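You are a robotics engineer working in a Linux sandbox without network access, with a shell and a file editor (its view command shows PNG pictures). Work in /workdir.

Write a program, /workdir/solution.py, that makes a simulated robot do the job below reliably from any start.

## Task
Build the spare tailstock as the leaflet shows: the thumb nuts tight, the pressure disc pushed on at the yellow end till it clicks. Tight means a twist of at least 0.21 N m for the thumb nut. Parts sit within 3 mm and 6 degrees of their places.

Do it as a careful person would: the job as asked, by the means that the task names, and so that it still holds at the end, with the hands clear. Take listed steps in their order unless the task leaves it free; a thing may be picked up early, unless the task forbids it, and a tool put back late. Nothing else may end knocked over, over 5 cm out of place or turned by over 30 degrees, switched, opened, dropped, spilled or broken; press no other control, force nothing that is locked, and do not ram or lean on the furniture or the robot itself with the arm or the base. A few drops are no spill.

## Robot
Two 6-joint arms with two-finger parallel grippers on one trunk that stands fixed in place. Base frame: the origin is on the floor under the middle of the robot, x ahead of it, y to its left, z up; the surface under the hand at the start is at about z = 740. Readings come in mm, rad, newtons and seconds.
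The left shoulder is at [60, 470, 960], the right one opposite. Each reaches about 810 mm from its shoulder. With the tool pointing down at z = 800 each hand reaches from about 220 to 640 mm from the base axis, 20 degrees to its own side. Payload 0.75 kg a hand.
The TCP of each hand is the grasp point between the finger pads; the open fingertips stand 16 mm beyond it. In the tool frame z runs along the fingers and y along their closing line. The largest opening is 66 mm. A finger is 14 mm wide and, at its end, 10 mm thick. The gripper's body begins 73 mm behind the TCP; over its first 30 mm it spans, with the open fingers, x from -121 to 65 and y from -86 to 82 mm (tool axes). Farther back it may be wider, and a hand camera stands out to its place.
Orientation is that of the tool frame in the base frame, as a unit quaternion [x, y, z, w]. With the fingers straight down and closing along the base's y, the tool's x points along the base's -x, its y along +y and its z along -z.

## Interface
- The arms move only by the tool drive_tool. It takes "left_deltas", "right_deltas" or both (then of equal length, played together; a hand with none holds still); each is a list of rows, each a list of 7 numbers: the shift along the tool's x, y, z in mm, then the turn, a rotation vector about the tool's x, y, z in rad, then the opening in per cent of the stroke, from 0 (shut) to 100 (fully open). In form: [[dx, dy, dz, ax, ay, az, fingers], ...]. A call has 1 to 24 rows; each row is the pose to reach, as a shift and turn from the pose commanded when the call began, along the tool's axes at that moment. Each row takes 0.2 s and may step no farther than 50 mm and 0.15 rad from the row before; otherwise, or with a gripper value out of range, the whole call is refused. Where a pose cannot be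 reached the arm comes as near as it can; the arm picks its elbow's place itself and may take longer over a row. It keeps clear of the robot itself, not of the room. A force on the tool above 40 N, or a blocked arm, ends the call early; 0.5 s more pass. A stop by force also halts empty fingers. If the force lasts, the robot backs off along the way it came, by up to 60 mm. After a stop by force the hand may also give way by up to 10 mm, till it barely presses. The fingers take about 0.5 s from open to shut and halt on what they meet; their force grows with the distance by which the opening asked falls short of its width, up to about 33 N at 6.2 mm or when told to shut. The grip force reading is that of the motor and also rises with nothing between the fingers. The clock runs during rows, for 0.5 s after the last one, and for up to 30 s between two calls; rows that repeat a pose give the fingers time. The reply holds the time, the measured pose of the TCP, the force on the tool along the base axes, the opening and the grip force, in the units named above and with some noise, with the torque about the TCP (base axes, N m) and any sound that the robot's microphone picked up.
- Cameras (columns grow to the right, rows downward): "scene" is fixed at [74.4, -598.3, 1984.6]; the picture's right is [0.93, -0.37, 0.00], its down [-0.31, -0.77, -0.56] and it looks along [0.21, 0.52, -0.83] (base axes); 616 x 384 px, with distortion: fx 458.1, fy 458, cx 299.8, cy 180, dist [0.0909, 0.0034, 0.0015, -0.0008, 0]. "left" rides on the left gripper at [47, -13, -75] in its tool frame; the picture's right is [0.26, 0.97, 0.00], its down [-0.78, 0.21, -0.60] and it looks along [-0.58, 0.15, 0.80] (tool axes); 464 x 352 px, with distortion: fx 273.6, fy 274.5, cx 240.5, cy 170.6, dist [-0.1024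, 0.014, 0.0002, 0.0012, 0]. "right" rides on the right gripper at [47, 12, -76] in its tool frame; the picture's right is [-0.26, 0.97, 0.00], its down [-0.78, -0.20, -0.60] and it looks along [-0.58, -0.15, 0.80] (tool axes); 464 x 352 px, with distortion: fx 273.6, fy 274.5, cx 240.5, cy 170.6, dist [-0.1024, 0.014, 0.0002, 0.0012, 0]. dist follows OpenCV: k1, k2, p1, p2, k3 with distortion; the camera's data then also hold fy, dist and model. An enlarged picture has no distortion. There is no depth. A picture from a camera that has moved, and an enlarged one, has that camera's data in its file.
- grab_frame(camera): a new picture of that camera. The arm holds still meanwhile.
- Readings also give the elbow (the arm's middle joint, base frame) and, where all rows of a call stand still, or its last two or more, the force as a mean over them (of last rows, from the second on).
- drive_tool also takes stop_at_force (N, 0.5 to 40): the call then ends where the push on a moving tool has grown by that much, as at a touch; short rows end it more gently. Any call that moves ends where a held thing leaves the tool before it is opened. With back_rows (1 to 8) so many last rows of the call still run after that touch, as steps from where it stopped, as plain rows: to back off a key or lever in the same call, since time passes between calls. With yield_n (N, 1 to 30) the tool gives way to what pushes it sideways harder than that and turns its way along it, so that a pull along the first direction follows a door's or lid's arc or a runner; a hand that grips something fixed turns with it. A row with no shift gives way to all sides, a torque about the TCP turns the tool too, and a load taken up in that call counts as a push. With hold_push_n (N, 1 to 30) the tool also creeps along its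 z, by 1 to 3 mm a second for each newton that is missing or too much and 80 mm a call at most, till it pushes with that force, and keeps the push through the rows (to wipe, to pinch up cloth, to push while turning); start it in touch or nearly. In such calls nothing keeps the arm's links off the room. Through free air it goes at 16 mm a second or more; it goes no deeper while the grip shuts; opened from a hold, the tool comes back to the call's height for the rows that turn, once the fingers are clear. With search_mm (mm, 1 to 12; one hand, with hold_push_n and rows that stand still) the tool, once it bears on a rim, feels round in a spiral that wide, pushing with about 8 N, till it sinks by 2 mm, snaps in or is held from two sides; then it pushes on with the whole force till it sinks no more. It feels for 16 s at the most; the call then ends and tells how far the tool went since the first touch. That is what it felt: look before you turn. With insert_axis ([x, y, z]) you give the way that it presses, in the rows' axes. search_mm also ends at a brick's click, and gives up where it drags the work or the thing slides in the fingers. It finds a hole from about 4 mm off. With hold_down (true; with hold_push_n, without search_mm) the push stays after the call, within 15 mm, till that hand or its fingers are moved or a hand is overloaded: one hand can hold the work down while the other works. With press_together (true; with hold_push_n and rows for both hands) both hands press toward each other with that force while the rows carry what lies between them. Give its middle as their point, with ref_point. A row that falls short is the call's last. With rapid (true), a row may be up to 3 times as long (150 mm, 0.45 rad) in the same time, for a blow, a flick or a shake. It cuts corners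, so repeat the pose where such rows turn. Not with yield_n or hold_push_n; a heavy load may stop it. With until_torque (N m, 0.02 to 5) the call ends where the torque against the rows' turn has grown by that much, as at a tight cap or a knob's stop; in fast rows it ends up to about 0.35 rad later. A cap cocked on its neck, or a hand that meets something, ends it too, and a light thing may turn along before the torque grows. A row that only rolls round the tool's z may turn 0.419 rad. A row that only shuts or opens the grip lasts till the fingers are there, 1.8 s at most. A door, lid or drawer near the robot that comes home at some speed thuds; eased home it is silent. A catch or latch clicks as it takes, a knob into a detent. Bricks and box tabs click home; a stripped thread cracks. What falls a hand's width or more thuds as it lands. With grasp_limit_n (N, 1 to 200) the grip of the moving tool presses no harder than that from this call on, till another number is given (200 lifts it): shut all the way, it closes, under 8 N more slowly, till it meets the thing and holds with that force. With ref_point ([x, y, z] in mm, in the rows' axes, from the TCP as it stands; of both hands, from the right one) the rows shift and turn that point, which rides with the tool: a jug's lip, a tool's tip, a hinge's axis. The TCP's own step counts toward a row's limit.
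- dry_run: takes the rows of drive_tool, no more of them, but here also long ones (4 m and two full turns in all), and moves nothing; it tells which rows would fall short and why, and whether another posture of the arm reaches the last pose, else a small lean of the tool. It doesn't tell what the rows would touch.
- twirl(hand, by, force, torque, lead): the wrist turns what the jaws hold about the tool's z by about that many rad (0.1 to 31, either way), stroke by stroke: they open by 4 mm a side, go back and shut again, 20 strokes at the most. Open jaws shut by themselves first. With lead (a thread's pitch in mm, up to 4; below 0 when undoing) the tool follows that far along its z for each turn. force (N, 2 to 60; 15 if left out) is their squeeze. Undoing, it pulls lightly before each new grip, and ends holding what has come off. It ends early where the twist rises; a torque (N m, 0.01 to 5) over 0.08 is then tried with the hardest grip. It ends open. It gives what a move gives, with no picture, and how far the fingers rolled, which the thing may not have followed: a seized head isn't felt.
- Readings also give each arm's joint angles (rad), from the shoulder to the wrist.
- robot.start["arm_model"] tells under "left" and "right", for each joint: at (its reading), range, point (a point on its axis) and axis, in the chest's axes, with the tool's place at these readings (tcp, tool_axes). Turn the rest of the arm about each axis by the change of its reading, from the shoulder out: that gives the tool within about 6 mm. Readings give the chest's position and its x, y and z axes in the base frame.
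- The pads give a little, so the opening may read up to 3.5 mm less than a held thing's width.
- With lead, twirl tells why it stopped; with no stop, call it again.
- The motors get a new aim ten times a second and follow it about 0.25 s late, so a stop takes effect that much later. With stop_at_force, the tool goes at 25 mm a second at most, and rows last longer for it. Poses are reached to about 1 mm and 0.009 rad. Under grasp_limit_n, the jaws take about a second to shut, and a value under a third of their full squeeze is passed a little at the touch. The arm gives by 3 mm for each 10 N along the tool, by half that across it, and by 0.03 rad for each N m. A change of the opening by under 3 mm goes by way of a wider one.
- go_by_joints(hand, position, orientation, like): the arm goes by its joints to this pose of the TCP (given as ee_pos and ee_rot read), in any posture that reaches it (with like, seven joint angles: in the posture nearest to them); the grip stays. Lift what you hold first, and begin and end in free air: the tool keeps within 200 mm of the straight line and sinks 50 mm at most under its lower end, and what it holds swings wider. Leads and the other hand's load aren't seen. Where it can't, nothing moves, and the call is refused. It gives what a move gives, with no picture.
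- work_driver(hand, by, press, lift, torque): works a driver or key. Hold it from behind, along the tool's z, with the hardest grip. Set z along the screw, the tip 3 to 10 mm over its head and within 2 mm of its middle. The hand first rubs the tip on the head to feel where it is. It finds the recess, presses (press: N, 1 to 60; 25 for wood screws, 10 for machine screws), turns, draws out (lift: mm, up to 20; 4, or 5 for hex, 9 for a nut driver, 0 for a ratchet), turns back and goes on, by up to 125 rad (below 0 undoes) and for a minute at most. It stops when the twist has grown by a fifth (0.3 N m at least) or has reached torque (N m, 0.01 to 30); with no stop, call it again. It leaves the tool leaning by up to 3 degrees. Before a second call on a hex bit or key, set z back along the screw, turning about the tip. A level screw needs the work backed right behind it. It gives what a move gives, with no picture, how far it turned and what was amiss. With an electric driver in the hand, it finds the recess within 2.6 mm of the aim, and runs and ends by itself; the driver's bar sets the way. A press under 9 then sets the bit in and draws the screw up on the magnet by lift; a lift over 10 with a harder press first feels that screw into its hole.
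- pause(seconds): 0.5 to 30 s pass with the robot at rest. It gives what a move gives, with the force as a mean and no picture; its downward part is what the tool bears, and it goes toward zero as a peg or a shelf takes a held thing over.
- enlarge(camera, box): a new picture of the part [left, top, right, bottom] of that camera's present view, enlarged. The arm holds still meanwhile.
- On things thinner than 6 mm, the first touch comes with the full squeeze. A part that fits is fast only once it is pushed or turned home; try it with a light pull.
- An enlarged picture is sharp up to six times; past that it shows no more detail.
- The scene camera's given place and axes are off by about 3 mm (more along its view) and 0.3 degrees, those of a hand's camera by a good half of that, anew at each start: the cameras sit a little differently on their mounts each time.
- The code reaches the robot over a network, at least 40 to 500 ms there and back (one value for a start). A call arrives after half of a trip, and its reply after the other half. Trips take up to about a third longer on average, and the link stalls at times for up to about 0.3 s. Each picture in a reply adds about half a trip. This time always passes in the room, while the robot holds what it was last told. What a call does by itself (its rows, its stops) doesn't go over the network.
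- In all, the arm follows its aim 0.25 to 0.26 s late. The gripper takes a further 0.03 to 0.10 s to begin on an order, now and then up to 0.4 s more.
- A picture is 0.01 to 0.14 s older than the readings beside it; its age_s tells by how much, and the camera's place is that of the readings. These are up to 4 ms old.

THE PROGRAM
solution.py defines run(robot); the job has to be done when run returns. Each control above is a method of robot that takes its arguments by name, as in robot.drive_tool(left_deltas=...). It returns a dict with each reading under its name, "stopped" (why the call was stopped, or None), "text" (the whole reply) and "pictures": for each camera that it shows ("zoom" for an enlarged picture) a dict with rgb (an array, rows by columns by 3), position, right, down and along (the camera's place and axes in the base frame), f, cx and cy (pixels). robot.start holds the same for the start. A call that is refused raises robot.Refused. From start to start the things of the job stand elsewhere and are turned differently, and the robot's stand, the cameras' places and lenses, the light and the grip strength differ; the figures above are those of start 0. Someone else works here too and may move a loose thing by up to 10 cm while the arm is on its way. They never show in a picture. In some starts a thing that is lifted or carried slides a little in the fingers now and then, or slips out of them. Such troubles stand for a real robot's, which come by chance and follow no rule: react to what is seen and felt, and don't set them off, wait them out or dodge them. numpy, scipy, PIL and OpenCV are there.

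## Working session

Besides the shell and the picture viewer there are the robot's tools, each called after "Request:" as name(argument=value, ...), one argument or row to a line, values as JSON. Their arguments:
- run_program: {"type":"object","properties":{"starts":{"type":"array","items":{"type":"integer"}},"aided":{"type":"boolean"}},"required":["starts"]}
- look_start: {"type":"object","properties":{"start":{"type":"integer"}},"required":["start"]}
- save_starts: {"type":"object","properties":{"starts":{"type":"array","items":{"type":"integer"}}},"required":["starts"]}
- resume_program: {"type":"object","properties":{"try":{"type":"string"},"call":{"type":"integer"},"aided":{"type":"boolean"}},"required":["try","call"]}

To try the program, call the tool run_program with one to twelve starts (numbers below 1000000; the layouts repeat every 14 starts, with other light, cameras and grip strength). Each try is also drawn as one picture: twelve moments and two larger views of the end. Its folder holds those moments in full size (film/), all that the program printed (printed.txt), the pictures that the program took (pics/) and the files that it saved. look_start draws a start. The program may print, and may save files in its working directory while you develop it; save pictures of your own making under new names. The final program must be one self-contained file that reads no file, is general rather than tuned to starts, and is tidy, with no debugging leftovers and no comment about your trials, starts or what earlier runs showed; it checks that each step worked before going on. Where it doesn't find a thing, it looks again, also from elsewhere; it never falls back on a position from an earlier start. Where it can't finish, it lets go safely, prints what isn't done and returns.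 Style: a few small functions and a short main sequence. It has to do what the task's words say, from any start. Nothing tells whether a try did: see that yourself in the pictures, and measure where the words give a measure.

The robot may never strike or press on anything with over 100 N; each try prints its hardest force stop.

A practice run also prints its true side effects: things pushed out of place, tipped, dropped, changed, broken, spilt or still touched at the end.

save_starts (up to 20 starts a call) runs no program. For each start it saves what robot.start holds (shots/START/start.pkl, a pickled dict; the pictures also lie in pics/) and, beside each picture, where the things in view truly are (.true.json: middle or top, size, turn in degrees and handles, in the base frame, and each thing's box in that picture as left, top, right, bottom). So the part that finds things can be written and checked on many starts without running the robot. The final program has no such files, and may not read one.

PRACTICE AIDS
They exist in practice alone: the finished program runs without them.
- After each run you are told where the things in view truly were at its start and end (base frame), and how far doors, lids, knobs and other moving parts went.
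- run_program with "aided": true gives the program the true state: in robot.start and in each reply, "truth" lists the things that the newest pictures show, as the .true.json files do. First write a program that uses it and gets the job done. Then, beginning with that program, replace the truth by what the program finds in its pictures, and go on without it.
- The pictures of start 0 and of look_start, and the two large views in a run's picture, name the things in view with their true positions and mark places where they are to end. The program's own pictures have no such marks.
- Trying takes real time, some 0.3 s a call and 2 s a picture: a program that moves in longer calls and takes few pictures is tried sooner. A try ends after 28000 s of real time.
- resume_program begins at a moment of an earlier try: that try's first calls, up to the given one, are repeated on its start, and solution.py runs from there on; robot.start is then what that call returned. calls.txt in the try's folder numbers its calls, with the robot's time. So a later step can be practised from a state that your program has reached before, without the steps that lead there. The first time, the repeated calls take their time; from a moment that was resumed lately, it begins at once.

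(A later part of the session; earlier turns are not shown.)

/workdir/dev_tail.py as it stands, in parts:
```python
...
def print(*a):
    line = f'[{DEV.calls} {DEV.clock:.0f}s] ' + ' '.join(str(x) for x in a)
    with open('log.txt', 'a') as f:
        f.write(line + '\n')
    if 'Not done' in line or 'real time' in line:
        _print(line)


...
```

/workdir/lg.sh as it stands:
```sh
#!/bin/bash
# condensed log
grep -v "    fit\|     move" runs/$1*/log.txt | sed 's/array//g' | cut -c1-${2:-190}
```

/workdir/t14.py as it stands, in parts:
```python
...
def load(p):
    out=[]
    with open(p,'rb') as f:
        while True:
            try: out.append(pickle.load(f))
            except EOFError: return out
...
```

```bash
cd /workdir; ./lg.sh 024_start9 260 | head -50; ls runs/024_start9 | head -80; ls runs/024_start9/film
```

```text
[14 17s] survey pla[447   0] spi[616  51] nut[ 322 -214] blo[663 333] blo[348 284] cap[ 636 -232] cap[ 517 -176] she[466 244] she[353 139] she[ 426 -316]F she[ 538 -315]F dis[644 -62]S spi[606  95]S nut[353 -61]F nut[ 433 -197] nut[ 519 -403] nut[ 328 -242] mi
[30 86s] ===== 0 a block real 102 errors [-0.1 -0.  -0.1  0.2  0.2 -2.5] [-1.2  0.   0.1  2.6  1.1  1.3]
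[32 94s] inspect block left [348. 284. 761.] -> [(([340. , 281.8, 761. ]), 1.0)]
[32 94s] take block left at [340. 282. 761.] tool z [-0. -0. -1.] cost 4.3 relay [290.  30. 740.]
[38 110s]   taken True width 27.9 of 28
[51 152s] inspect block right [291.  28. 761.] -> [(([289.2,  29.4, 761. ]), 1.0)]
[51 152s] take block right at [289.  29. 761.] tool z [ 0.    0.09 -1.  ] cost 2.3 relay None
[58 169s] STOPPED drive_tool stopped in row 1 (right hand): the held thing left the tool; the commanded pose is now the measured one
[58 169s] TEXT drive_tool ['heard: thud']
[68 177s] survey pla[439  -2] spi[616  51] nut[ 322 -214] blo[663 333] cap[ 636 -232] cap[ 517 -176] she[466 244] she[353 138] she[ 426 -316]F she[ 538 -315]F dis[644 -62]S spi[606  95]S nut[ 433 -197] nut[ 519 -403] nut[353 -61]F nut[ 328 -242] missing ['bloc
[72 208s] inspect block left [663. 333. 761.] -> [(([656.3, 331.2, 761. ]), 1.0)]
[72 208s] take block left at [656. 331. 761.] tool z [ 0.33  0.38 -0.87] cost 6.8 relay [290.  30. 740.]
[78 223s]   taken True width 27.9 of 28
[90 260s] inspect block right [292.  28. 761.] -> [(([292.3,  29.7, 761. ]), 1.0)]
[90 260s] take block right at [292.  30. 761.] tool z [-0.    0.09 -1.  ] cost 2.3 relay None
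[96 274s]   taken True width 27.9 of 28
[108 305s]   mounted True [ 0.34 -0.51  0.18  0.29 -0.22  0.08] tool [ 1.7  -0.72 21.89] q6 -2.27 w 27.9 F [1.1, 2.1, -1.4] [-0.09, 0.11, -0.05]
[111 310s]   SEATED True [ 0.13 -0.39 -0.33  0.04  0.32  0.2 ] tool [ 1.21 -0.83 68.98] q6 -2.28 w 35.6 F [9.6, 12.8, -0.3] [-0.3, 0.16, 0.0]
[111 310s] ===== 1 a block real 330 errors [-0.2 -0.2  0.3  0.1  0.1 -2.6] [-1.2 -0.1  0.3  2.6  1.1  1.3]
[123 326s] survey pla[438  -2] spi[616  51] nut[ 322 -214] cap[ 636 -232] cap[ 517 -176] she[466 244] she[353 139] she[ 426 -316]F she[ 538 -315]F dis[644 -62]S spi[606  95]S nut[ 433 -197] nut[ 519 -403] nut[353 -61]F nut[ 328 -242] missing ['block']
[133 347s] survey pla[438  -2] spi[616  51] nut[ 322 -214] cap[ 636 -232] cap[ 517 -176] she[466 244] she[353 138] she[ 426 -316]F she[ 538 -315]F dis[644 -62]S spi[606  95]S nut[ 433 -197] nut[ 519 -403] nut[353 -61]F nut[ 328 -242] missing ['block']
[143 369s] survey pla[438  -2] spi[616  51] nut[ 322 -214] cap[ 636 -232] cap[ 517 -176] she[466 244] she[353 138] she[ 425 -316]F she[ 538 -315]F dis[644 -62]S spi[606  95]S nut[ 433 -197] nut[ 519 -403] nut[353 -61]F nut[ 328 -242] missing ['block']
[153 390s] survey pla[438  -2] spi[616  51] nut[ 322 -214] cap[ 636 -232] cap[ 517 -176] she[466 244] she[353 138] she[ 538 -315]F she[ 426 -316]F dis[643 -62]S spi[606  95]S nut[ 433 -197] nut[353 -61]F nut[ 519 -403] nut[ 328 -242] missing ['block']
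[163 413s] survey pla[438  -2] spi[616  51] nut[ 322 -214] cap[ 636 -232] cap[ 517 -176] she[466 244] she[353 138] she[ 426 -316]F she[ 538 -315]F dis[644 -62]S spi[606  95]S nut[ 433 -197] nut[ 519 -403] nut[353 -61]F nut[ 328 -242] missing ['block']
[173 434s] survey pla[438  -2] spi[616  51] nut[ 322 -214] cap[ 636 -232] cap[ 517 -176] she[466 244] she[353 138] she[ 426 -316]F she[ 538 -315]F dis[643 -62]S spi[606  95]S nut[ 434 -197] nut[ 519 -403] nut[353 -61]F nut[ 328 -242] missing ['block']
[183 455s] survey pla[438  -2] spi[616  51] nut[ 322 -214] cap[ 636 -232] cap[ 517 -176] she[466 244] she[353 138] she[ 426 -316]F she[ 538 -315]F dis[644 -62]S spi[606  95]S nut[ 433 -197] nut[ 519 -403] nut[353 -61]F nut[ 328 -242] missing ['block']
[193 477s] survey pla[438  -2] spi[616  51] nut[ 322 -214] cap[ 636 -232] cap[ 517 -176] she[466 244] she[353 139] she[ 426 -316]F she[ 538 -315]F dis[643 -62]S spi[606  95]S nut[ 433 -197] nut[353 -62]F nut[ 519 -403] nut[ 328 -242] missing ['block']
[193 477s] Not done: found no part for it that can be picked up
[194 477s] real time 579
c0030.state
c0111.state
c0194_end.state
calls.txt
end.png
end_scene.png
film
film.png
log.txt
moves.pkl
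o0017.jpg
o0019.jpg
o0021.jpg
o0026.jpg
o0028.jpg
o0030.jpg
o0032.jpg
o0034.jpg
o0042.jpg
o0051.jpg
o0053.jpg
o0072.jpg
o0074.jpg
o0081.jpg
o0090.jpg
o0092.jpg
o0100.jpg
o0103.jpg
o0108.jpg
o0111.jpg
p0017.pkl
p0019.pkl
p0021.pkl
p0026.pkl
p0028.pkl
p0030.pkl
p0032.pkl
p0034.pkl
p0042.pkl
p0051.pkl
p0053.pkl
p0072.pkl
p0074.pkl
p0081.pkl
p0090.pkl
p0092.pkl
p0100.pkl
p0103.pkl
p0108.pkl
p0111.pkl
pics
printed.txt
s0017.state
s0019.state
s0021.state
s0026.state
s0028.state
s0030.state
s0032.state
s0034.state
s0042.state
s0051.state
s0053.state
s0072.state
s0074.state
s0081.state
s0090.state
s0092.state
s0100.state
s0103.state
s0108.state
s0111.state
solution.py
00_0s.png
01_47s.png
02_66s.png
03_95s.png
04_116s.png
05_150s.png
06_177s.png
07_244s.png
08_288s.png
09_368s.png
10_434s.png
11_496s.png
```

```bash
cd /workdir; sed -n 48,62p runs/024_start9/calls.txt | cut -c1-400; grep -n "^\[5[0-9] " runs/024_start9/log.txt | cut -c1-260; cat runs/024_start9/printed.txt | head -40 | cut -c1-600
```

```text
48 143.8 s drive_tool
49 149.8 s drive_tool
50 151.9 s drive_tool
51 152.5 s enlarge
52 158.0 s drive_tool
53 158.6 s enlarge
54 161.1 s drive_tool
55 163.2 s drive_tool
56 165.1 s drive_tool
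57 167.4 s drive_tool
58 168.6 s drive_tool
59 174.5 s drive_tool
60 177.0 s drive_tool
61 177.5 s enlarge
62 178.2 s enlarge
40:[50 152s]       move r 28 by [  21.3  733.3 -101.2] miss [-1.4  1.3  1.2] dq [ 1935   945 -1137    38   112  2693] mq [ 4 -5  6 -1 -9  1] shift [-0.  -0.5  1.4] F [-0.2, 1.5, -2.3] R 555
41:[51 152s]     fit block 0.82/205 moved [ 0.36 -0.65  0.24] 0.1
42:[51 152s]     fit plate 0.79/39 moved [-0.76  1.15 -0.15] 0.1
43:[51 152s] inspect block right [291.  28. 761.] -> [(array([289.2,  29.4, 761. ]), 1.0)]
44:[51 152s] take block right at [289.  29. 761.] tool z [ 0.    0.09 -1.  ] cost 2.3 relay None
45:[52 158s]       move r 3 by [ -0.3 -22.3 -34.7] miss [-0.5 -0.3 -0.5] dq [ -17  -20  164    5 -138  -25] mq [ 1 -2  5 -1 -5 -1] shift [ 0.  -0.4  1.2] F [0.8, 0.5, -3.9] R 532
46:[53 158s]     fit block 0.79/273 moved [-0.6  -0.84 -0.59] 0.1
47:[54 161s]       move r 3 by [  0.   -0.3 -10.3] miss [-0.2 -0.3  0.9] dq [  0  17   2   0 -19   1] mq [ 0 -4  4 -1 -2 -1] shift [ 0.  -0.2  0.9] F [-2.3, -2.0, -1.1] R 532
48:[55 163s]       move r 3 by [  0.2   0.9 -14.9] miss [0.2 1.1 0.3] dq [  0  31  -6   1 -23   0] mq [ 1  0  0 -1 -5  0] shift [ 0.  -0.2  0.9] F [4.5, 10.1, -2.4] R 532
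49:[58 169s] STOPPED drive_tool stopped in row 1 (right hand): the held thing left the tool; the commanded pose is now the measured one
50:[58 169s] TEXT drive_tool ['heard: thud']
51:[58 169s]       move l 1 by [1.  0.4 0. ] miss [-1.  -0.4  0.6] dq [-2  0  0  2 -5 -4] mq [ 3 -2  0 -2  5  5] shift [ 0.8 -0.4  1.3] F [3.1, 2.3, 0.9] R 339
[193 477s] Not done: found no part for it that can be picked up
[194 477s] real time 579
```

View /workdir/runs/024_start9/film.png

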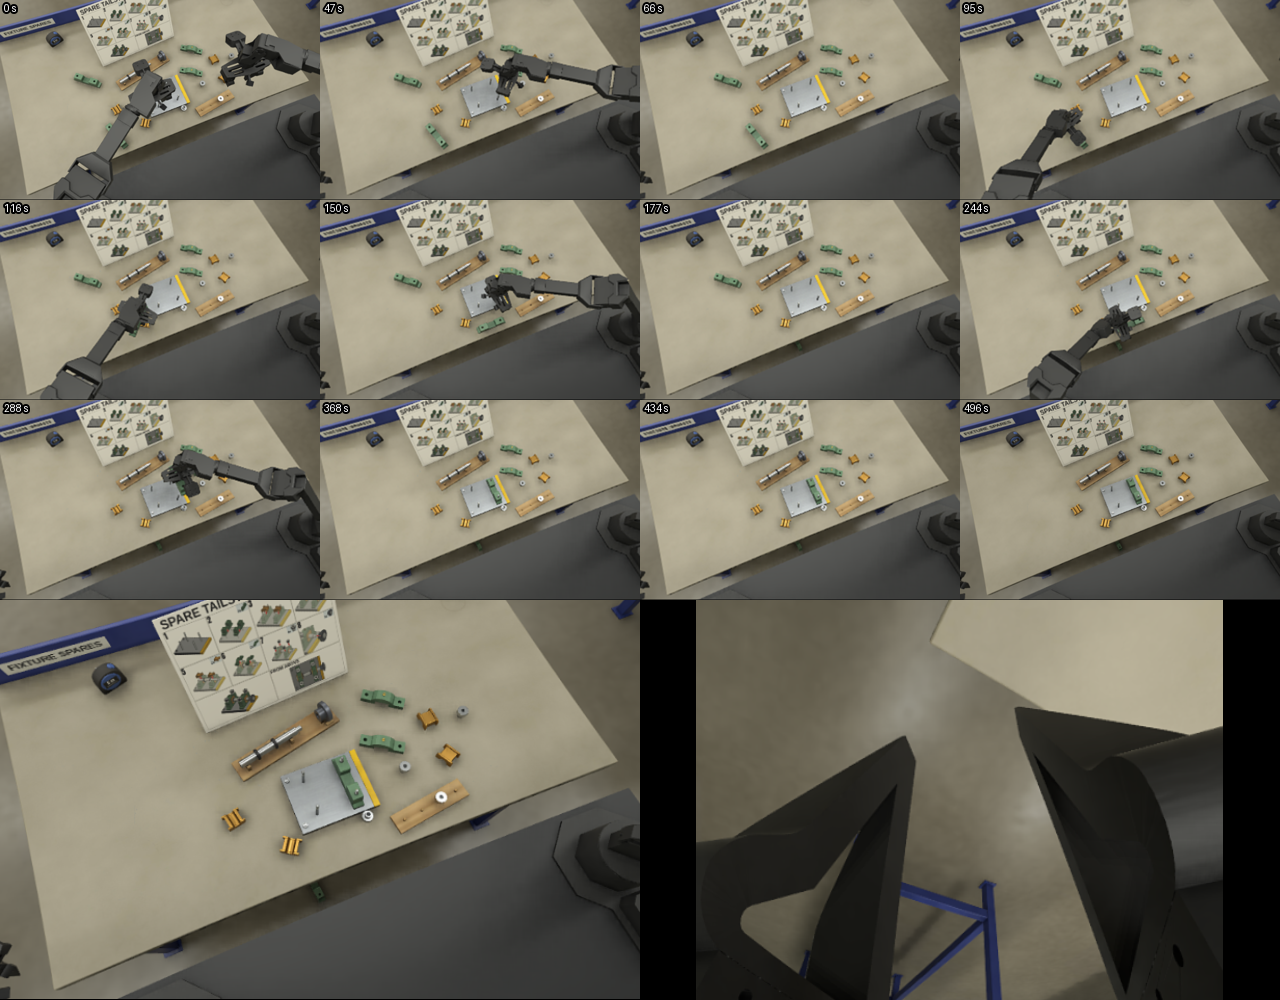

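```bash
cd /workdir; grep -l "left the tool" runs/*/log.txt runs/*/printed.txt 2>/dev/null; grep -h "thud" runs/*/log.txt | head; for r in runs/02[0-4]_*; do echo $r $(grep -c "taken True" $r/log.txt) $(grep -c "taken False" $r/log.txt); done; grep -h "STOPPED" runs/024*/log.txt | grep -v torque | cut -c1-220 | head -20
```

```text
runs/023_start2/log.txt
runs/024_start2/log.txt
runs/024_start9/log.txt
[58 169s] TEXT drive_tool ['heard: thud']
runs/020_start2 0 1
runs/020_start7 1 0
runs/021_start0 1 0
runs/021_start4 1 0
runs/022_start0 7 1
runs/022_start1 2 0
runs/023_start0 7 0
runs/023_start13 6 0
runs/023_start2 7 0
runs/024_start0 23 0
runs/024_start12 20 0
runs/024_start2 19 0
runs/024_start3 1 0
runs/024_start6 3 0
runs/024_start9 3 0
[690 1691s] STOPPED drive_tool stopped in row 3 (left hand): the force on the tool passed its limit at 40 N (the readings are from after the stop); the commanded pose is now the measured one
[432 1095s] STOPPED drive_tool stopped in row 12 (left hand): the force on the tool passed its limit at 40 N (the readings are from after the stop); the commanded pose is now the measured one
[617 1541s] STOPPED drive_tool stopped in row 13 (right hand): the held thing left the tool; the commanded pose is now the measured one
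[58 169s] STOPPED drive_tool stopped in row 1 (right hand): the held thing left the tool; the commanded pose is now the measured one
```

```bash
cd /workdir; for r in runs/02[0-4]_*; do grep -H "fit .*\* " $r/log.txt | awk -F'[][]' '{split($4,a," "); d=sqrt(a[1]^2+a[2]^2+a[3]^2); ang=$5+0; if (d>2.0 || ang>2.5) print $0}' | cut -c1-150; done | head -50
```

```text
runs/023_start13/log.txt:[100 220s]     fit shell* 0.74/250 moved [0.19 0.02 1.23] 4.5
runs/023_start2/log.txt:[53 127s]     fit block* 0.81/184 moved [ 0.08 -1.96  0.13] 3.5
runs/023_start2/log.txt:[135 315s]     fit shell* 0.48/393 moved [0.   1.38 1.91] 0.9
runs/023_start2/log.txt:[135 315s]     fit shell* 0.41/410 moved [0.02 2.52 4.02] 4.6
runs/023_start2/log.txt:[201 464s]     fit spindle* 0.47/133 moved [ 0.1  -8.75 -0.93] 6.8
runs/023_start2/log.txt:[201 464s]     fit spindle* 0.47/135 moved [ 0.21 -8.66 -0.98] 6.6
runs/023_start2/log.txt:[237 529s]     fit disc* 0.72/238 moved [-0.06 -2.29  1.15] 0.3
runs/023_start2/log.txt:[239 532s]     fit disc* 0.74/235 moved [-0.07 -2.53  1.12] 0.1
runs/023_start2/log.txt:[241 535s]     fit disc* 0.39/212 moved [-0.34 -9.87 -4.7 ] 12.2
runs/023_start2/log.txt:[241 535s]     fit disc* 0.45/225 moved [ -0.67 -16.14  -5.28] 1.0
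runs/024_start0/log.txt:[284 664s]     fit cap* 0.64/307 moved [-0.22  0.4   2.01] 0.3
runs/024_start0/log.txt:[284 664s]     fit cap* 0.63/315 moved [-0.23  0.41  2.01] 0.3
runs/024_start12/log.txt:[152 379s]     fit shell* 0.68/382 moved [ 1.02 -1.8  -0.77] 4.0
runs/024_start12/log.txt:[152 379s]     fit shell* 0.69/384 moved [ 1.05 -1.88 -0.96] 4.2
runs/024_start12/log.txt:[406 1009s]     fit nut* 0.81/90 moved [1.68 1.22 2.55] 0.3
runs/024_start12/log.txt:[697 1704s]     fit disc* 0.62/195 moved [ 0.13  1.48 -2.95] 0.8
runs/024_start12/log.txt:[697 1704s]     fit disc* 0.69/206 moved [-0.23  2.18 -5.99] 1.2
runs/024_start12/log.txt:[697 1704s]     fit disc* 0.69/204 moved [-0.31  2.22 -6.32] 1.7
runs/024_start2/log.txt:[182 458s]     fit spindle* 0.59/99 moved [-0.04 -2.45 -0.25] 1.4
runs/024_start2/log.txt:[182 458s]     fit spindle* 0.58/96 moved [ 0.01 -2.81 -0.32] 1.4
runs/024_start2/log.txt:[351 918s]     fit nut* 0.67/93 moved [ 1.14 -0.68 -0.37] 2.8
runs/024_start2/log.txt:[351 918s]     fit nut* 0.68/94 moved [ 1.56 -0.94 -0.73] 3.5
runs/024_start2/log.txt:[351 918s]     fit nut* 0.69/98 moved [ 1.59 -0.89 -0.68] 3.6
```

```bash
cd /workdir; python3 ov.py 024_start9 51 53; cat ov.py
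```

```text
import sys,cv2,numpy as np,glob
d=glob.glob(f'runs/{sys.argv[1]}*')[0] if not sys.argv[1].startswith('runs') else sys.argv[1]
ims=[]
for n in sys.argv[2:]:
    n=str(min((int(f[-8:-4]) for f in glob.glob(d+'/o*.jpg')),key=lambda k:abs(k-int(n))))
    im=cv2.imread(f'{d}/o{int(n):04d}.jpg'); cv2.putText(im,n,(5,20),0,.7,(0,255,255),2); ims.append(im)
cols=2 if len(ims)<=4 else 3
if len(ims)>4: ims=[cv2.resize(i,None,fx=.75,fy=.75,interpolation=cv2.INTER_AREA) for i in ims]
h=max(i.shape[0] for i in ims); w=max(i.shape[1] for i in ims)
out=np.zeros((h*((len(ims)+cols-1)//cols),w*min(cols,len(ims)),3),np.uint8)
for k,i in enumerate(ims): out[k//cols*h:k//cols*h+i.shape[0],k%cols*w:k%cols*w+i.shape[1]]=i
cv2.imwrite('tmp/a.png',out)
```

View /workdir/tmp/a.png

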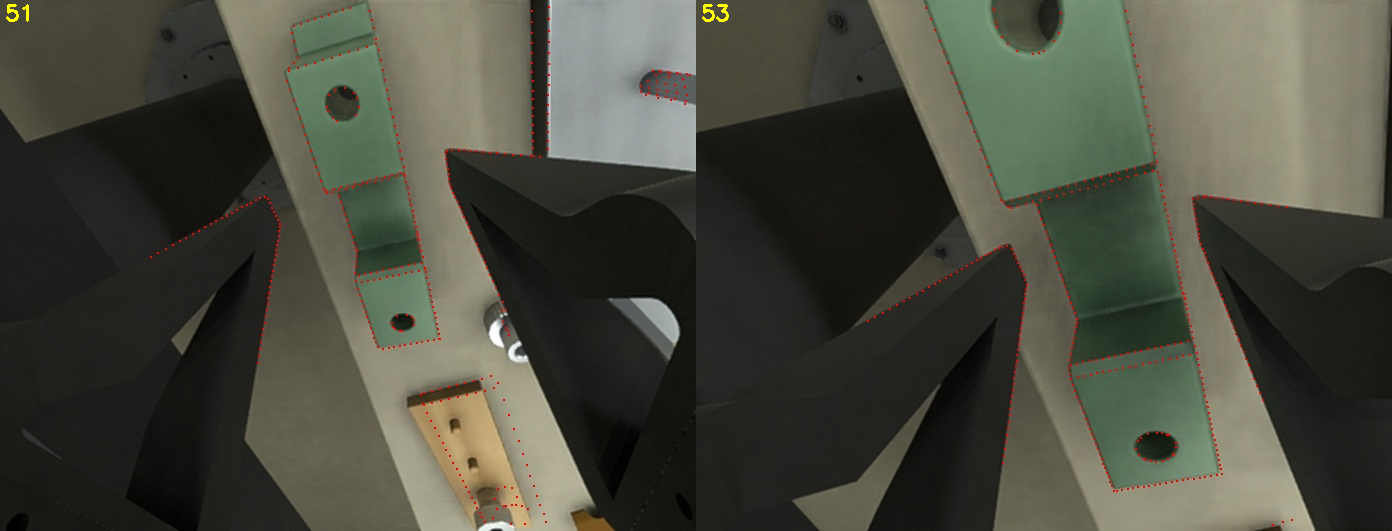

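```bash
cd /workdir; grep -n -B8 -A14 "left the tool" runs/024_start2/log.txt | grep -v "    fit" | cut -c1-200; echo; grep -n -B6 -A6 "left the tool" runs/023_start2/log.txt | cut -c1-200
```

```text
717-[602 1493s]       move r 2 by [-0.9 -0.1 -8.9] miss [-0.2 -1.6 -2.5] dq [  2  12   5  -3 -10   5] mq [-2  1  5  2 -2 -4] shift [-2.   0.6  1.7] F [-9.4, -9.5, -4.2] R 568
718-[603 1495s]       move r 5 by [0.2 1.5 2.5] miss [-0.5 -0.1  1.7] dq [ 2 -1 -5 -1  1  3] mq [ 0 -5  3  2  0 -2] shift [-1.9  0.8  1.4] F [-10.5, -10.8, -2.9] R 568
719-[607 1512s]     roll -2.40->2.60 0.08 True nut z 1.9 tool [-0.9  -0.7   3.48] w 26.9 [-0.13, 0.02, 0.09]
722-[611 1519s]       move r 1 by [ 0.3 -1.   2.5] miss [1.  0.6 1. ] dq [ -1  -3  -1   0   6 -12] mq [ -1   4 -10   0   5   3] shift [-2.1  0.6  1.3] F [11.2, 12.5, 2.0] R 569
723-[612 1520s]       move r 2 by [-1.  -0.6 -8. ] miss [1.  1.9 1.6] dq [  0   3  20   0 -22   0] mq [  1   5 -15  -1   6   2] shift [-2.4  0.3  1.1] F [-1.5, -2.3, -2.0] R 568
724-[613 1522s]       move r 4 by [-1.  -1.9 -1.6] miss [-0.3  0.1 -2.7] dq [-1 -5 15  1 -6 -1] mq [ 1  5 -1 -3  0  4] shift [-2.4  0.2  1.5] F [11.6, 11.1, 0.1] R 568
725:[617 1541s] STOPPED drive_tool stopped in row 13 (right hand): the held thing left the tool; the commanded pose is now the measured one
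726-[617 1541s]     roll -2.39->2.27 0.08 False nut z 1.0 tool [-10.74  18.74   4.41] w 0.1 [-0.14, 0.21, -0.12]
727-[619 1544s]       move r 4 by [-7.7 -2.8 44.2] miss [ 0.1 -0.7 17.1] dq [  6 -73 -10   0  84   0] mq [  0 -38  16  -3  -4   2] shift [ -1.    1.9 -12.9] F [-6.1, -7.5, -4.1] R 570
730-[620 1544s]   SEATED True [ 0.48  0.17  0.91 -0.2  -0.8   0.01] tool [-20.31  14.14  96.64] q6 2.27 w 34.7 F [-6.1, -7.5, -4.1] [0.23, -0.09, 0.04]
731-[620 1544s] ===== 12 a thumb nut real 1641 errors [-1.1 -0.1  0.5  2.1 -0.7  0.7] [-0.9 -0.   0.1  1.5  1.8 -4.2]
732-[622 1552s]       move r 15 by [-182.2 -288.2  -84.8] miss [ -0.3   2.2 -10.1] dq [-264 -746 1534   75 -602 -312] mq [ 10  34   6  -5 -42  16] shift [ 0.  -0.7 -2.8] F [0.9, 0.5, 1.3] R 268
735-[623 1552s] inspect nut right [ 278. -334.  754.] -> [(array([ 279.3, -332.5,  753.5]), 1.0)]
736-[623 1552s] take nut right at [ 279. -332.  754.] tool z [-0. -0. -1.] cost 2.1 relay None
737-[624 1556s]       move r 2 by [  3.9  -9.2 -24.6] miss [ 0.7 -1.1 -2.3] dq [ -38   80   19    4  -97 -119] mq [ -8   8   1   8 -10 -14] shift [-0.4  0.4 -1.5] F [1.6, 0.6, -1.9] R 261
739-[626 1558s]       move r 2 by [-1.   1.4 -7.4] miss [-0.7 -0.6 -1.5] dq [ 10  26   3  -7 -30  24] mq [ 0  4  4 -1 -7 -2] shift [-0.1  0.7 -1. ] F [-0.4, -1.6, -2.1] R 259

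346-[237 529s]   pushed 20 [ 2.1   2.34 -0.72  0.12  0.32 -0.49] tool [2.18 1.87 9.79] q6 -0.76 w 55.0 F [-6.0, -11.0, 4.4] [-0.18, 0.13, 0.23]
347-[238 532s]       move r 5 by [-1.  14.7  2.1] miss [  1.4 -12.1  -2.7] dq [ 16  12 -29  14  -6  12] mq [-15  -1  11 -11  20  -6] shift [ 0.4  0.1 -6. ] F [-14.9, -20.5, 0.2] R 521
348-[239 532s]     fit plate 0.73/148 moved [0.24 0.16 0.41] 0.1
349-[239 532s]     fit spindle 0.76/114 moved [0.07 0.07 0.07] 0.1
350-[239 532s]     fit disc* 0.74/235 moved [-0.07 -2.53  1.12] 0.1
351-[239 532s]   pushed 24 [ 2.12  2.24 -0.61  0.04  0.74 -0.62] tool [2.31 4.32 8.8 ] q6 -0.76 w 55.0 F [-14.9, -20.5, 0.2] [0.11, -0.16, 0.12]
352:[240 535s] STOPPED drive_tool stopped in row 8 (right hand): the held thing left the tool; the commanded pose is now the measured one
353-[240 535s]       move r 6 by [-1.1 16.2  3.2] miss [-0.1  1.6 -1.5] dq [ 20   9 -29  10 -11  12] mq [ 1  4 -2  5 -5 -1] shift [ 0.4  0.1 -6. ] F [-2.6, -1.1, 1.3] R 524
354-[241 535s]     fit plate 0.57/199 moved [-0.71 -0.21 -0.52] 0.1
355-[241 535s]     fit spindle 0.74/125 moved [-0.16  0.12 -0.07] 0.1
356-[241 535s]     fit disc* 0.22/199 moved [ 0.03  0.53 -0.1 ] 0.2
357-[241 535s]     fit disc* 0.39/212 moved [-0.34 -9.87 -4.7 ] 12.2
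358-[241 535s]     fit disc* 0.45/225 moved [ -0.67 -16.14  -5.28] 1.0
```

```bash
cd /workdir; grep -n "roll\|SEATED\|STOPPED\|=====" runs/024_start2/log.txt | sed -n '/===== 9/,$p' | cut -c1-170
```

```text
420:[304 729s] ===== 9 a thumb nut real 784 errors [-0.9 -0.2  0.6  2.  -0.7  1. ] [-0.9  0.3 -0.3  1.5  2.  -4.1]
517:[372 965s]     roll -0.29->2.59 0.4 True nut z 8.7 tool [-0.24 -0.37 -2.89] w 26.3 [0.39, 0.23, 0.01]
522:[379 978s]     roll -2.40->2.58 0.4 True nut z 7.9 tool [-0.62  0.5   1.83] w 26.3 [0.13, 0.16, 0.03]
527:[386 991s]     roll -2.40->2.59 0.4 True nut z 6.8 tool [0.   0.15 1.24] w 26.5 [-0.03, -0.12, 0.03]
532:[393 1004s]     roll -2.39->2.58 0.4 True nut z 5.7 tool [-0.52  0.42  2.19] w 26.1 [-0.03, -0.3, 0.0]
537:[400 1016s]     roll -2.40->2.58 0.4 True nut z 4.3 tool [-0.28  0.44  0.41] w 26.5 [0.38, 0.32, 0.06]
542:[407 1030s]     roll -2.40->2.59 0.4 True nut z 3.5 tool [0.2  0.5  1.61] w 26.3 [0.27, 0.38, 0.08]
547:[414 1042s]     roll -2.40->2.59 0.4 True nut z 2.6 tool [-0.33  0.36  0.71] w 26.3 [0.0, -0.15, 0.02]
552:[423 1067s]     roll -2.40->2.59 0.08 True nut z 1.8 tool [-0.04  0.02  1.79] w 26.0 [0.31, 0.34, 0.09]
557:[432 1095s] STOPPED drive_tool stopped in row 12 (left hand): the force on the tool passed its limit at 40 N (the readings are from after the stop); the commanded pos
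558:[432 1095s]     roll -2.40->2.20 0.08 False nut z 0.8 tool [-18.99  -2.25  -3.57] w 11.9 [0.02, -0.07, -0.27]
562:[435 1098s]   SEATED True [-0.05 -0.38  1.04 -0.89 -0.06 -0.08] tool [-12.65  -1.41  90.9 ] q6 2.17 w 35.0 F [7.7, -7.7, 0.8] [0.26, 0.17, -0.07]
563:[435 1098s] ===== 10 a thumb nut real 1249 errors [-1.1 -0.1  0.5  2.1 -0.8  0.9] [-0.9  0.1  0.   1.5  1.8 -4.1]
613:[474 1228s]     roll -1.44->2.59 0.4 True nut z 8.0 tool [ 0.25 -0.19 -1.91] w 26.2 [-0.28, 0.06, 0.03]
618:[481 1241s]     roll -2.40->2.60 0.4 True nut z 7.4 tool [ 0.91 -0.87 -1.26] w 26.2 [-0.23, -0.12, 0.07]
623:[488 1254s]     roll -2.40->2.59 0.4 True nut z 5.8 tool [-0.45  0.06  0.42] w 26.5 [-0.48, -0.08, 0.05]
628:[495 1268s]     roll -2.40->2.58 0.4 True nut z 5.5 tool [-0.03 -0.58  0.37] w 26.1 [-0.24, 0.07, 0.05]
633:[502 1281s]     roll -2.40->2.58 0.4 True nut z 4.2 tool [-0.89  0.44  0.4 ] w 26.3 [-0.27, 0.18, 0.1]
638:[509 1294s]     roll -2.40->2.59 0.4 True nut z 2.8 tool [-0.3  -0.28 -3.34] w 26.3 [-0.27, -0.36, 0.05]
643:[518 1318s]     roll -2.40->2.59 0.08 True nut z 1.6 tool [ 0.79 -0.34  0.35] w 26.0 [-0.22, -0.14, 0.09]
649:[528 1345s]     roll -2.40->2.59 0.08 True nut z 0.5 tool [ 0.15 -0.34  0.84] w 27.2 [0.09, -0.04, 0.13]
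654:[535 1360s] STOPPED drive_tool stopped in row 15 (left hand): the torque grew by the amount asked; the commanded pose is now the measured one
655:[535 1360s]     roll -2.40->-1.44 0.08 False nut z -0.1 tool [ 0.53 -0.45  3.07] w 26.2 [-0.16, -0.24, 0.0]
659:[538 1363s]   SEATED True [-0.33  0.2   0.06 -0.24  0.4  -0.35] tool [ 0.9  -2.57 92.16] q6 -1.45 w 35.3 F [4.8, -5.8, 0.1] [0.22, 0.07, -0.04]
660:[538 1363s] ===== 11 a thumb nut real 1487 errors [-1.1 -0.1  0.5  2.1 -0.7  0.8] [-0.9  0.1 -0.   1.5  1.9 -4.1]
688:[562 1420s]     roll -2.48->2.58 0.4 True nut z 7.5 tool [-1.25 -0.46  1.78] w 27.1 [-0.3, 0.25, -0.02]
693:[569 1433s]     roll -2.40->2.59 0.4 True nut z 7.0 tool [-1.62  0.44  0.63] w 27.3 [-0.21, 0.21, 0.01]
698:[576 1446s]     roll -2.40->2.59 0.4 True nut z 6.2 tool [-0.81 -0.47  0.49] w 27.3 [-0.24, 0.18, 0.05]
703:[583 1459s]     roll -2.40->2.59 0.4 True nut z 4.8 tool [-1.28  0.47  2.18] w 26.9 [0.06, -0.12, 0.07]
708:[590 1472s]     roll -2.40->2.59 0.4 True nut z 3.8 tool [-0.87  0.    2.27] w 26.8 [-0.32, 0.28, 0.0]
713:[597 1485s]     roll -2.40->2.59 0.4 True nut z 2.9 tool [-1.28  0.54 -1.35] w 27.4 [-0.32, 0.2, 0.02]
719:[607 1512s]     roll -2.40->2.60 0.08 True nut z 1.9 tool [-0.9  -0.7   3.48] w 26.9 [-0.13, 0.02, 0.09]
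725:[617 1541s] STOPPED drive_tool stopped in row 13 (right hand): the held thing left the tool; the commanded pose is now the measured one
726:[617 1541s]     roll -2.39->2.27 0.08 False nut z 1.0 tool [-10.74  18.74   4.41] w 0.1 [-0.14, 0.21, -0.12]
730:[620 1544s]   SEATED True [ 0.48  0.17  0.91 -0.2  -0.8   0.01] tool [-20.31  14.14  96.64] q6 2.27 w 34.7 F [-6.1, -7.5, -4.1] [0.23, -0.09, 0.04]
731:[620 1544s] ===== 12 a thumb nut real 1641 errors [-1.1 -0.1  0.5  2.1 -0.7  0.7] [-0.9 -0.   0.1  1.5  1.8 -4.2]
758:[642 1591s]     roll -1.91->2.58 0.4 True nut z 8.4 tool [-0.58 -0.32 -2.73] w 26.2 [-0.21, -0.13, 0.06]
763:[649 1604s]     roll -2.40->2.58 0.4 True nut z 7.8 tool [-0.49  0.06  0.46] w 25.9 [-0.08, -0.2, 0.06]
768:[656 1617s]     roll -2.40->2.58 0.4 True nut z 7.2 tool [-0.22  0.34 -1.03] w 26.5 [-0.05, 0.07, 0.01]
773:[663 1630s]     roll -2.40->2.58 0.4 True nut z 5.8 tool [-0.42  0.6   1.02] w 26.2 [-0.11, -0.02, 0.02]
778:[670 1643s]     roll -2.40->2.59 0.4 True nut z 5.0 tool [-0.19  1.14  0.87] w 26.2 [-0.22, -0.08, 0.05]
783:[677 1656s]     roll -2.40->2.59 0.4 True nut z 4.0 tool [-0.42 -0.17 -1.21] w 26.2 [0.1, -0.21, 0.02]
788:[684 1669s]     roll -2.40->2.58 0.4 True nut z 3.2 tool [-0.02  0.91 -0.88] w 26.2 [-0.03, 0.02, 0.03]
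794:[692 1684s]     roll -2.40->2.58 0.4 True nut z 2.1 tool [ 0.01 -0.54 -0.87] w 27.6 [0.06, -0.07, 0.12]
799:[699 1698s] STOPPED drive_tool stopped in row 14 (right hand): the torque grew by the amount asked; the commanded pose is now the measured one
800:[699 1698s]     roll -2.40->-1.46 0.08 False nut z 1.1 tool [-0.79 -0.1  -0.83] w 26.4 [-0.14, -0.01, 0.03]
804:[702 1702s]   SEATED True [ 0.47  0.18  0.51  0.13 -1.19 -0.33] tool [ 2.45  3.81 89.98] q6 -1.46 w 35.2 F [10.2, 12.9, 1.7] [-0.21, 0.17, -0.03]
805:[702 1702s] ===== 13 the pressure disc real 1773 errors [-1.1 -0.1  0.4  2.1 -0.7  0.7] [-0.9 -0.   0.1  1.5  1.7 -4.3]
843:[725 1740s]   SEATED True [ 1.62 -1.35  0.63 -0.42  0.16  0.63] tool [-0.43 -7.23 55.07] q6 -0.79 w 64.2 F [2.4, 3.0, -0.3] [-0.22, 0.12, 0.03]
```

```bash
cd /workdir; sed -n 700,731p runs/024_start2/log.txt | cut -c1-200; sed -n 600,622p runs/024_start2/calls.txt; python3 - <<'E'
import pickle
for s in (0,2,12):
    t=pickle.load(open(f'runs/024_start{s}/truth_end.pkl','rb'))
    for x in t:
        if 'nut' in x['name'] or 'plate' in x['name']: print(s,{k:v for k,v in x.items() if k!='box'})
E
```

```text
[579 1451s]     fit nut 0.78/81 moved [ 0.03 -0.19 -1.37] 0.1
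[580 1453s]       move r 1 by [-0.2  0.1  4.5] miss [-0.2 -0.7  0.9] dq [  0  -4  -6   0  11 -17] mq [ 0 -1 -1  0  5 -1] shift [-1.7  0.3  1.5] F [2.3, 3.3, -1.4] R 569
[581 1455s]       move r 2 by [ 0.2  0.7 -7.9] miss [ 0.7 -0.   1.8] dq [  0   8  11   0 -22   2] mq [ 0 -2 -3 -2  2 -1] shift [-1.7  0.3  1.2] F [-0.4, 0.1, -0.6] R 568
[583 1459s]     roll -2.40->2.59 0.4 True nut z 4.8 tool [-1.28  0.47  2.18] w 26.9 [0.06, -0.12, 0.07]
[586 1464s]     fit plate 0.87/172 moved [0.37 0.78 0.77] 0.2
[586 1464s]     fit nut 0.80/78 moved [ 0.    0.08 -1.1 ] 0.0
[587 1466s]       move r 1 by [-1.1 -1.2  2.4] miss [ 0.2 -0.1 -2.5] dq [  0  -4   0  -1  11 -10] mq [ 0  3  3  0 -5 -1] shift [-1.8  0.2  1.5] F [-0.2, -0.9, -3.5] R 569
[588 1467s]       move r 1 by [-0.2  0.1 -4.5] miss [-0.1 -0.2  0.7] dq [  0   3   7   0 -11   2] mq [ 0 -3  3  1 -1  1] shift [-1.8  0.2  1.4] F [0.0, -1.2, -2.4] R 568
[590 1472s]     roll -2.40->2.59 0.4 True nut z 3.8 tool [-0.87  0.    2.27] w 26.8 [-0.32, 0.28, 0.0]
[593 1477s]     fit plate 0.86/172 moved [0.45 0.25 0.66] 0.1
[593 1477s]     fit nut 0.79/79 moved [ 0.05 -0.05 -0.95] 0.0
[594 1479s]       move r 1 by [-0.1 -0.9  3.6] miss [ 2.  -0.8  0.9] dq [ 0 -3 -5 -1 12 -9] mq [-2 -1  0 -6 -4  1] shift [-1.9  0.2  1.4] F [8.5, 8.7, 0.2] R 569
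[595 1480s]       move r 2 by [-2.   0.8 -7.9] miss [ 0.1 -0.9 -1.3] dq [  1   8   9   5 -13   1] mq [-2  3 -3  2  5 -3] shift [-1.9  0.3  1.5] F [1.4, 2.1, -0.9] R 568
[597 1485s]     roll -2.40->2.59 0.4 True nut z 2.9 tool [-1.28  0.54 -1.35] w 27.4 [-0.32, 0.2, 0.02]
[600 1490s]     fit plate 0.86/173 moved [0.48 0.7  0.82] 0.2
[600 1490s]     fit nut 0.77/83 moved [-0.05  0.02 -1.01] 0.1
[601 1492s]       move r 1 by [-0.5 -0.6  6.2] miss [0.9 0.1 1.9] dq [ 0 -8 -4  0 14 -9] mq [-2 -6  5  3 -7 -4] shift [-2.   0.4  1.4] F [3.7, 4.6, -0.1] R 569
[602 1493s]       move r 2 by [-0.9 -0.1 -8.9] miss [-0.2 -1.6 -2.5] dq [  2  12   5  -3 -10   5] mq [-2  1  5  2 -2 -4] shift [-2.   0.6  1.7] F [-9.4, -9.5, -4.2] R 568
[603 1495s]       move r 5 by [0.2 1.5 2.5] miss [-0.5 -0.1  1.7] dq [ 2 -1 -5 -1  1  3] mq [ 0 -5  3  2  0 -2] shift [-1.9  0.8  1.4] F [-10.5, -10.8, -2.9] R 568
[607 1512s]     roll -2.40->2.60 0.08 True nut z 1.9 tool [-0.9  -0.7   3.48] w 26.9 [-0.13, 0.02, 0.09]
[610 1517s]     fit plate 0.86/175 moved [-0.41  0.15  0.2 ] 0.0
[610 1517s]     fit nut 0.81/81 moved [ 0.   -0.06 -0.94] 0.1
[611 1519s]       move r 1 by [ 0.3 -1.   2.5] miss [1.  0.6 1. ] dq [ -1  -3  -1   0   6 -12] mq [ -1   4 -10   0   5   3] shift [-2.1  0.6  1.3] F [11.2, 12.5, 2.0] R 569
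[612 1520s]       move r 2 by [-1.  -0.6 -8. ] miss [1.  1.9 1.6] dq [  0   3  20   0 -22   0] mq [  1   5 -15  -1   6   2] shift [-2.4  0.3  1.1] F [-1.5, -2.3, -2.0] R 568
[613 1522s]       move r 4 by [-1.  -1.9 -1.6] miss [-0.3  0.1 -2.7] dq [-1 -5 15  1 -6 -1] mq [ 1  5 -1 -3  0  4] shift [-2.4  0.2  1.5] F [11.6, 11.1, 0.1] R 568
[617 1541s] STOPPED drive_tool stopped in row 13 (right hand): the held thing left the tool; the commanded pose is now the measured one
[617 1541s]     roll -2.39->2.27 0.08 False nut z 1.0 tool [-10.74  18.74   4.41] w 0.1 [-0.14, 0.21, -0.12]
[619 1544s]       move r 4 by [-7.7 -2.8 44.2] miss [ 0.1 -0.7 17.1] dq [  6 -73 -10   0  84   0] mq [  0 -38  16  -3  -4   2] shift [ -1.    1.9 -12.9] F [-6.1, -7.5, -4.1] R 570
[620 1544s]     fit plate 0.87/120 moved [ 0.05  0.26 -0.27] 0.0
[620 1544s]     fit nut 0.78/54 moved [ 0.18  0.07 -0.18] 0.2
[620 1544s]   SEATED True [ 0.48  0.17  0.91 -0.2  -0.8   0.01] tool [-20.31  14.14  96.64] q6 2.27 w 34.7 F [-6.1, -7.5, -4.1] [0.23, -0.09, 0.04]
[620 1544s] ===== 12 a thumb nut real 1641 errors [-1.1 -0.1  0.5  2.1 -0.7  0.7] [-0.9 -0.   0.1  1.5  1.8 -4.2]
600 1489.8 s enlarge
601 1491.8 s drive_tool
602 1493.3 s drive_tool
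603 1495.3 s drive_tool
604 1496.8 s drive_tool
605 1502.3 s drive_tool
606 1507.7 s drive_tool
607 1511.5 s drive_tool
608 1513.3 s drive_tool
609 1516.6 s drive_tool
610 1516.7 s enlarge
611 1518.7 s drive_tool
612 1520.2 s drive_tool
613 1522.0 s drive_tool
614 1523.5 s drive_tool
615 1529.0 s drive_tool
616 1536.5 s drive_tool
617 1541.2 s drive_tool
618 1542.7 s drive_tool
619 1544.5 s drive_tool
620 1544.7 s enlarge
621 1547.4 s go_by_joints
622 1551.5 s drive_tool
0 {'name': 'thumb nut', 'centre': [395.0, 100.0, 825.0], 'size': [28.0, 27.0, 27.0], 'yaw': 2.0, 'tilt': 0, 'foot_top_z': [812.0, 839.0]}
0 {'name': 'thumb nut', 'centre': [485.0, 100.0, 825.0], 'size': [28.0, 27.0, 27.0], 'yaw': -124.0, 'tilt': 0, 'foot_top_z': [812.0, 839.0]}
0 {'name': 'thumb nut', 'centre': [485.0, 200.0, 825.0], 'size': [28.0, 27.0, 27.0], 'yaw': -30.0, 'tilt': 0, 'foot_top_z': [812.0, 839.0]}
0 {'name': 'thumb nut', 'centre': [395.0, 200.0, 825.0], 'size': [28.0, 27.0, 27.0], 'yaw': -33.0, 'tilt': 0, 'foot_top_z': [812.0, 839.0]}
2 {'name': 'thumb nut', 'centre': [485.0, -50.0, 825.0], 'size': [28.0, 27.0, 27.0], 'yaw': -20.0, 'tilt': 0, 'foot_top_z': [812.0, 839.0]}
2 {'name': 'thumb nut', 'centre': [485.0, 50.0, 825.0], 'size': [28.0, 27.0, 27.0], 'yaw': 12.0, 'tilt': 0, 'foot_top_z': [812.0, 839.0]}
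2 {'name': 'thumb nut', 'centre': [395.0, 50.0, 825.0], 'size': [28.0, 27.0, 27.0], 'yaw': 69.0, 'tilt': 0, 'foot_top_z': [812.0, 839.0]}
2 {'name': 'thumb nut', 'centre': [395.0, -50.0, 825.0], 'size': [28.0, 27.0, 27.0], 'yaw': -74.0, 'tilt': 0, 'foot_top_z': [812.0, 839.0]}
12 {'name': 'thumb nut', 'centre': [485.0, 200.0, 825.0], 'size': [28.0, 27.0, 27.0], 'yaw': 102.0, 'tilt': 0, 'foot_top_z': [812.0, 839.0]}
12 {'name': 'thumb nut', 'centre': [395.0, 200.0, 825.0], 'size': [28.0, 27.0, 27.0], 'yaw': -7.0, 'tilt': 0, 'foot_top_z': [812.0, 839.0]}
12 {'name': 'thumb nut', 'centre': [485.0, 100.0, 825.0], 'size': [28.0, 27.0, 27.0], 'yaw': 136.0, 'tilt': 0, 'foot_top_z': [812.0, 839.0]}
12 {'name': 'thumb nut', 'centre': [395.0, 100.0, 825.0], 'size': [28.0, 27.0, 27.0], 'yaw': -173.0, 'tilt': 0, 'foot_top_z': [812.0, 839.0]}
```

```bash
cd /workdir; for s in 024_start0 024_start12 023_start0 023_start13 022_start0 022_start1; do echo == $s; grep -B1 "roll.*False" runs/$s/log.txt | grep -v '^--' | sed 's/STOPPED drive_tool stopped in//; s/the commanded pose is now the measured one//' | cut -c1-150; done; grep -A0 "roll.*0.08 True" runs/024_start0/log.txt runs/024_start12/log.txt | grep -v '^--'| cut -c1-170
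```

```text
== 024_start0
[403 968s]  row 8 (left hand): the torque grew by the amount asked; 
[403 968s]     roll -2.40->1.92 0.08 False nut z 0.9 tool [ 0.25  0.39 -0.01] w 26.4 [0.3, 0.3, -0.25]
[498 1186s]  row 7 (left hand): the torque grew by the amount asked; 
[498 1186s]     roll -2.40->1.87 0.08 False nut z 1.2 tool [ 0.15 -0.29 -1.15] w 26.0 [0.07, -0.12, -0.19]
[594 1416s]  row 11 (left hand): the torque grew by the amount asked; 
[594 1416s]     roll -2.39->2.15 0.08 False nut z 0.7 tool [-1.5  -0.7  -1.14] w 25.8 [0.04, 0.14, -0.22]
[694 1640s]  row 6 (left hand): the torque grew by the amount asked; 
[694 1640s]     roll -2.40->1.74 0.08 False nut z 0.8 tool [ 0.72  0.44 -1.48] w 26.2 [0.28, 0.31, -0.04]
== 024_start12
[391 967s]  row 9 (left hand): the torque grew by the amount asked; 
[391 967s]     roll -2.40->2.00 0.08 False nut z 0.7 tool [0.06 0.37 0.95] w 26.3 [0.26, 0.39, -0.19]
[469 1144s]  row 7 (left hand): the torque grew by the amount asked; 
[469 1144s]     roll -2.42->1.81 0.08 False nut z -0.2 tool [ 1.46 -0.08 -0.28] w 25.9 [0.05, -0.23, -0.27]
[572 1408s]  row 7 (left hand): the torque grew by the amount asked; 
[572 1408s]     roll -2.40->1.89 0.08 False nut z 0.4 tool [-0.92 -0.98  1.33] w 26.1 [0.1, -0.08, -0.26]
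[680 1664s]  row 4 (left hand): the torque grew by the amount asked; 
[680 1664s]     roll -2.40->-2.25 0.08 False nut z -0.0 tool [0.39 0.53 0.01] w 26.3 [0.3, 0.38, -0.2]
== 023_start0
== 023_start13
== 022_start0
== 022_start1
runs/024_start0/log.txt:[685 1617s]     roll -2.40->2.59 0.08 True nut z 1.9 tool [-0.32  0.23 -0.64] w 26.1 [-0.12, 0.37, 0.08]
runs/024_start12/log.txt:[382 942s]     roll -2.40->2.59 0.08 True nut z 1.7 tool [-0.33 -0.63  0.58] w 25.8 [-0.49, -0.29, 0.07]
runs/024_start12/log.txt:[460 1120s]     roll -2.41->2.58 0.08 True nut z 1.8 tool [ 0.16 -0.78  1.22] w 26.3 [0.05, 0.24, 0.08]
runs/024_start12/log.txt:[563 1384s]     roll -2.40->2.59 0.08 True nut z 1.6 tool [ 1.23 -0.35  2.78] w 25.9 [-0.09, 0.13, 0.07]
runs/024_start12/log.txt:[664 1626s]     roll -2.40->2.59 0.08 True nut z 1.8 tool [ 0.21 -0.53  1.11] w 26.1 [-0.02, -0.09, 0.02]
runs/024_start12/log.txt:[673 1652s]     roll -2.40->2.58 0.08 True nut z 1.1 tool [ 0.59 -0.8   0.11] w 26.7 [-0.29, 0.01, 0.22]
```

```bash
cd /workdir; grep -n -B12 -A8 "force on the tool passed" runs/024_start12/log.txt | cut -c1-200; cat e4.py | head -60; ls runs | head -80 | tr '\n' ' '
```

```text
791-[683 1668s]     fit plate 0.87/111 moved [ 0.46 -0.17  0.08] 0.1
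792-[683 1668s]     fit nut 0.84/59 moved [ 0.16 -0.3  -0.21] 0.1
793-[683 1668s]   SEATED True [-0.39 -0.09 -0.17 -0.83  0.62 -0.18] tool [ 1.24 -1.65 87.64] q6 -2.29 w 35.1 F [1.4, -1.2, 0.4] [0.01, 0.02, -0.03]
794-[683 1668s] ===== 13 the pressure disc real 1674 errors [ 0.4 -0.1  0.1 -2.2  1.   3.1] [-0.1  0.6 -0.6 -2.   3.8 -0.2]
795-[685 1678s]       move l 11 by [191.4 -71.3 -68. ] miss [-2.7  1.3 -9.9] dq [ 136  411 -398   66 -623  -40] mq [ -1   3  27   4 -27  -5] shift [0.9 0.7 2.4] F [2.8, -2.9, -2.1] R 567
796-[686 1678s]     fit disc 0.71/139 moved [-1.33 -0.61 -0.49] 0.2
797-[686 1678s]     fit spindle rest 0.80/97 moved [-0.5  -1.26 -0.89] 0.1
798-[686 1678s] inspect disc left [614.  32. 777.] -> [(array([604. ,  30.3, 777.1]), 0.0)]
799-[686 1678s] take disc left at [604.  30. 777.] tool z [ 0.47 -0.34 -0.81] cost 5.9 relay None
800-[687 1688s]       move l 2 by [ 10.5   2.3 -20.5] miss [-0.8 -1.7  6.5] dq [ 15  62 -52 -14 -12  20] mq [ -2 -11   2  -7   5   1] shift [ 1.7  1.5 -3. ] F [-12.3, 8.8, 1.2] R 569
801-[688 1688s]     fit disc 0.71/465 moved [-0.13  0.62 -0.07] 0.4
802-[689 1690s]       move l 4 by [  5.7   0.8 -15. ] miss [ 1.4 -4.7  7.5] dq [  7  46 -43  -5   0  18] mq [-2 -5 -8 -8 -7 -4] shift [ 1.3  4.5 -7. ] F [12.4, -12.8, 4.5] R 574
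803:[690 1691s] STOPPED drive_tool stopped in row 3 (left hand): the force on the tool passed its limit at 40 N (the readings are from after the stop); the commanded pose is now the measured one
804-[690 1691s]       move l 4 by [-1.4  4.7 -7.4] miss [ 2.3 -3.2 18.3] dq [2 4 8 8 7 4] mq [  0 -37  27  -2 -31 -21] shift [ 1.3  4.5 -7. ] F [-19.3, 17.0, 2.3] R 574
805-[691 1694s]       move l 6 by [  4.5   0.8 -30.3] miss [ 3.6 -5.1 11.8] dq [   4   94 -102   -3   49   30] mq [  0  -9 -11 -12 -11   6] shift [ 1.3  4.5 -7. ] F [-15.5, 10.3, 4.3] R 581
806-[693 1698s]       move l 4 by [-0.  -0.  29.9] miss [4.7 1.3 5.1] dq [  0 -48  -6  -4  54   5] mq [  7  -8   7  -6 -23  13] shift [-2.7  1.6 -8.1] F [6.5, -5.5, -1.3] R 582
807-[693 1698s]   taken True width 53.8 of 56
808-[694 1700s]       move l 4 by [-0.  -0.  74.7] miss [ 0.4 -0.1  0.7] dq [   0  -72 -109   -9  181   13] mq [  0 -15  34   3 -36   5] shift [-3.   0.5 -6.5] F [9.6, -7.7, 0.7] R 590
809-[696 1704s]       move l 11 by [-171.    65.3   65.5] miss [ -4.5   3.4 -13.3] dq [  10 -505  596 -359  342   15] mq [ -2  -1  43   1 -25  14] shift [-0.  -3.   4.5] F [-3.3, 2.5, -3.1] R 518
810-[697 1704s]     fit plate 0.87/124 moved [ 0.32 -0.02 -0.1 ] 0.1
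811-[697 1704s]     fit spindle 0.00/0 moved [0. 0. 0.] 0.0
def EXPERIMENT(robot):
    bench = Bench(robot)
    prepare(bench)
    CAPS[0].on = [BLOCKS[0]]
    if bench.plate.centre[0] < 0: return
    import builtins
    if abs(bench.plate.centre[1] - 144) < 15:
        fill(bench, BLOCKS[0]); fill(bench, CAPS[0]); fill(bench, NUTS[3])
        fill(bench, NUTS[2])
    else:
        for seat in [*BLOCKS, *LOWER, SHAFT, END]:
            fill(bench, seat)
001_start0 003_start4 004_start3 005_start3 006_start0 006_start1 006_start2 006_start3 006_start4 006_start5 006_start6 007_start10 007_start11 007_start12 007_start13 007_start7 007_start8 007_start9 008_start24 009_start12 010_start8 011_start0 012_start0 013_start0 013_start2 014_start0 015_start0 015_start2 016_start12 017_start12 017_start26 017_start40 018_start0 018_start2 018_start4 018_start7 019_start7 020_start2 020_start7 021_start0 021_start4 022_start0 022_start1 023_start0 023_start13 023_start2 024_start0 024_start12 024_start2 024_start3 024_start6 024_start9 
```

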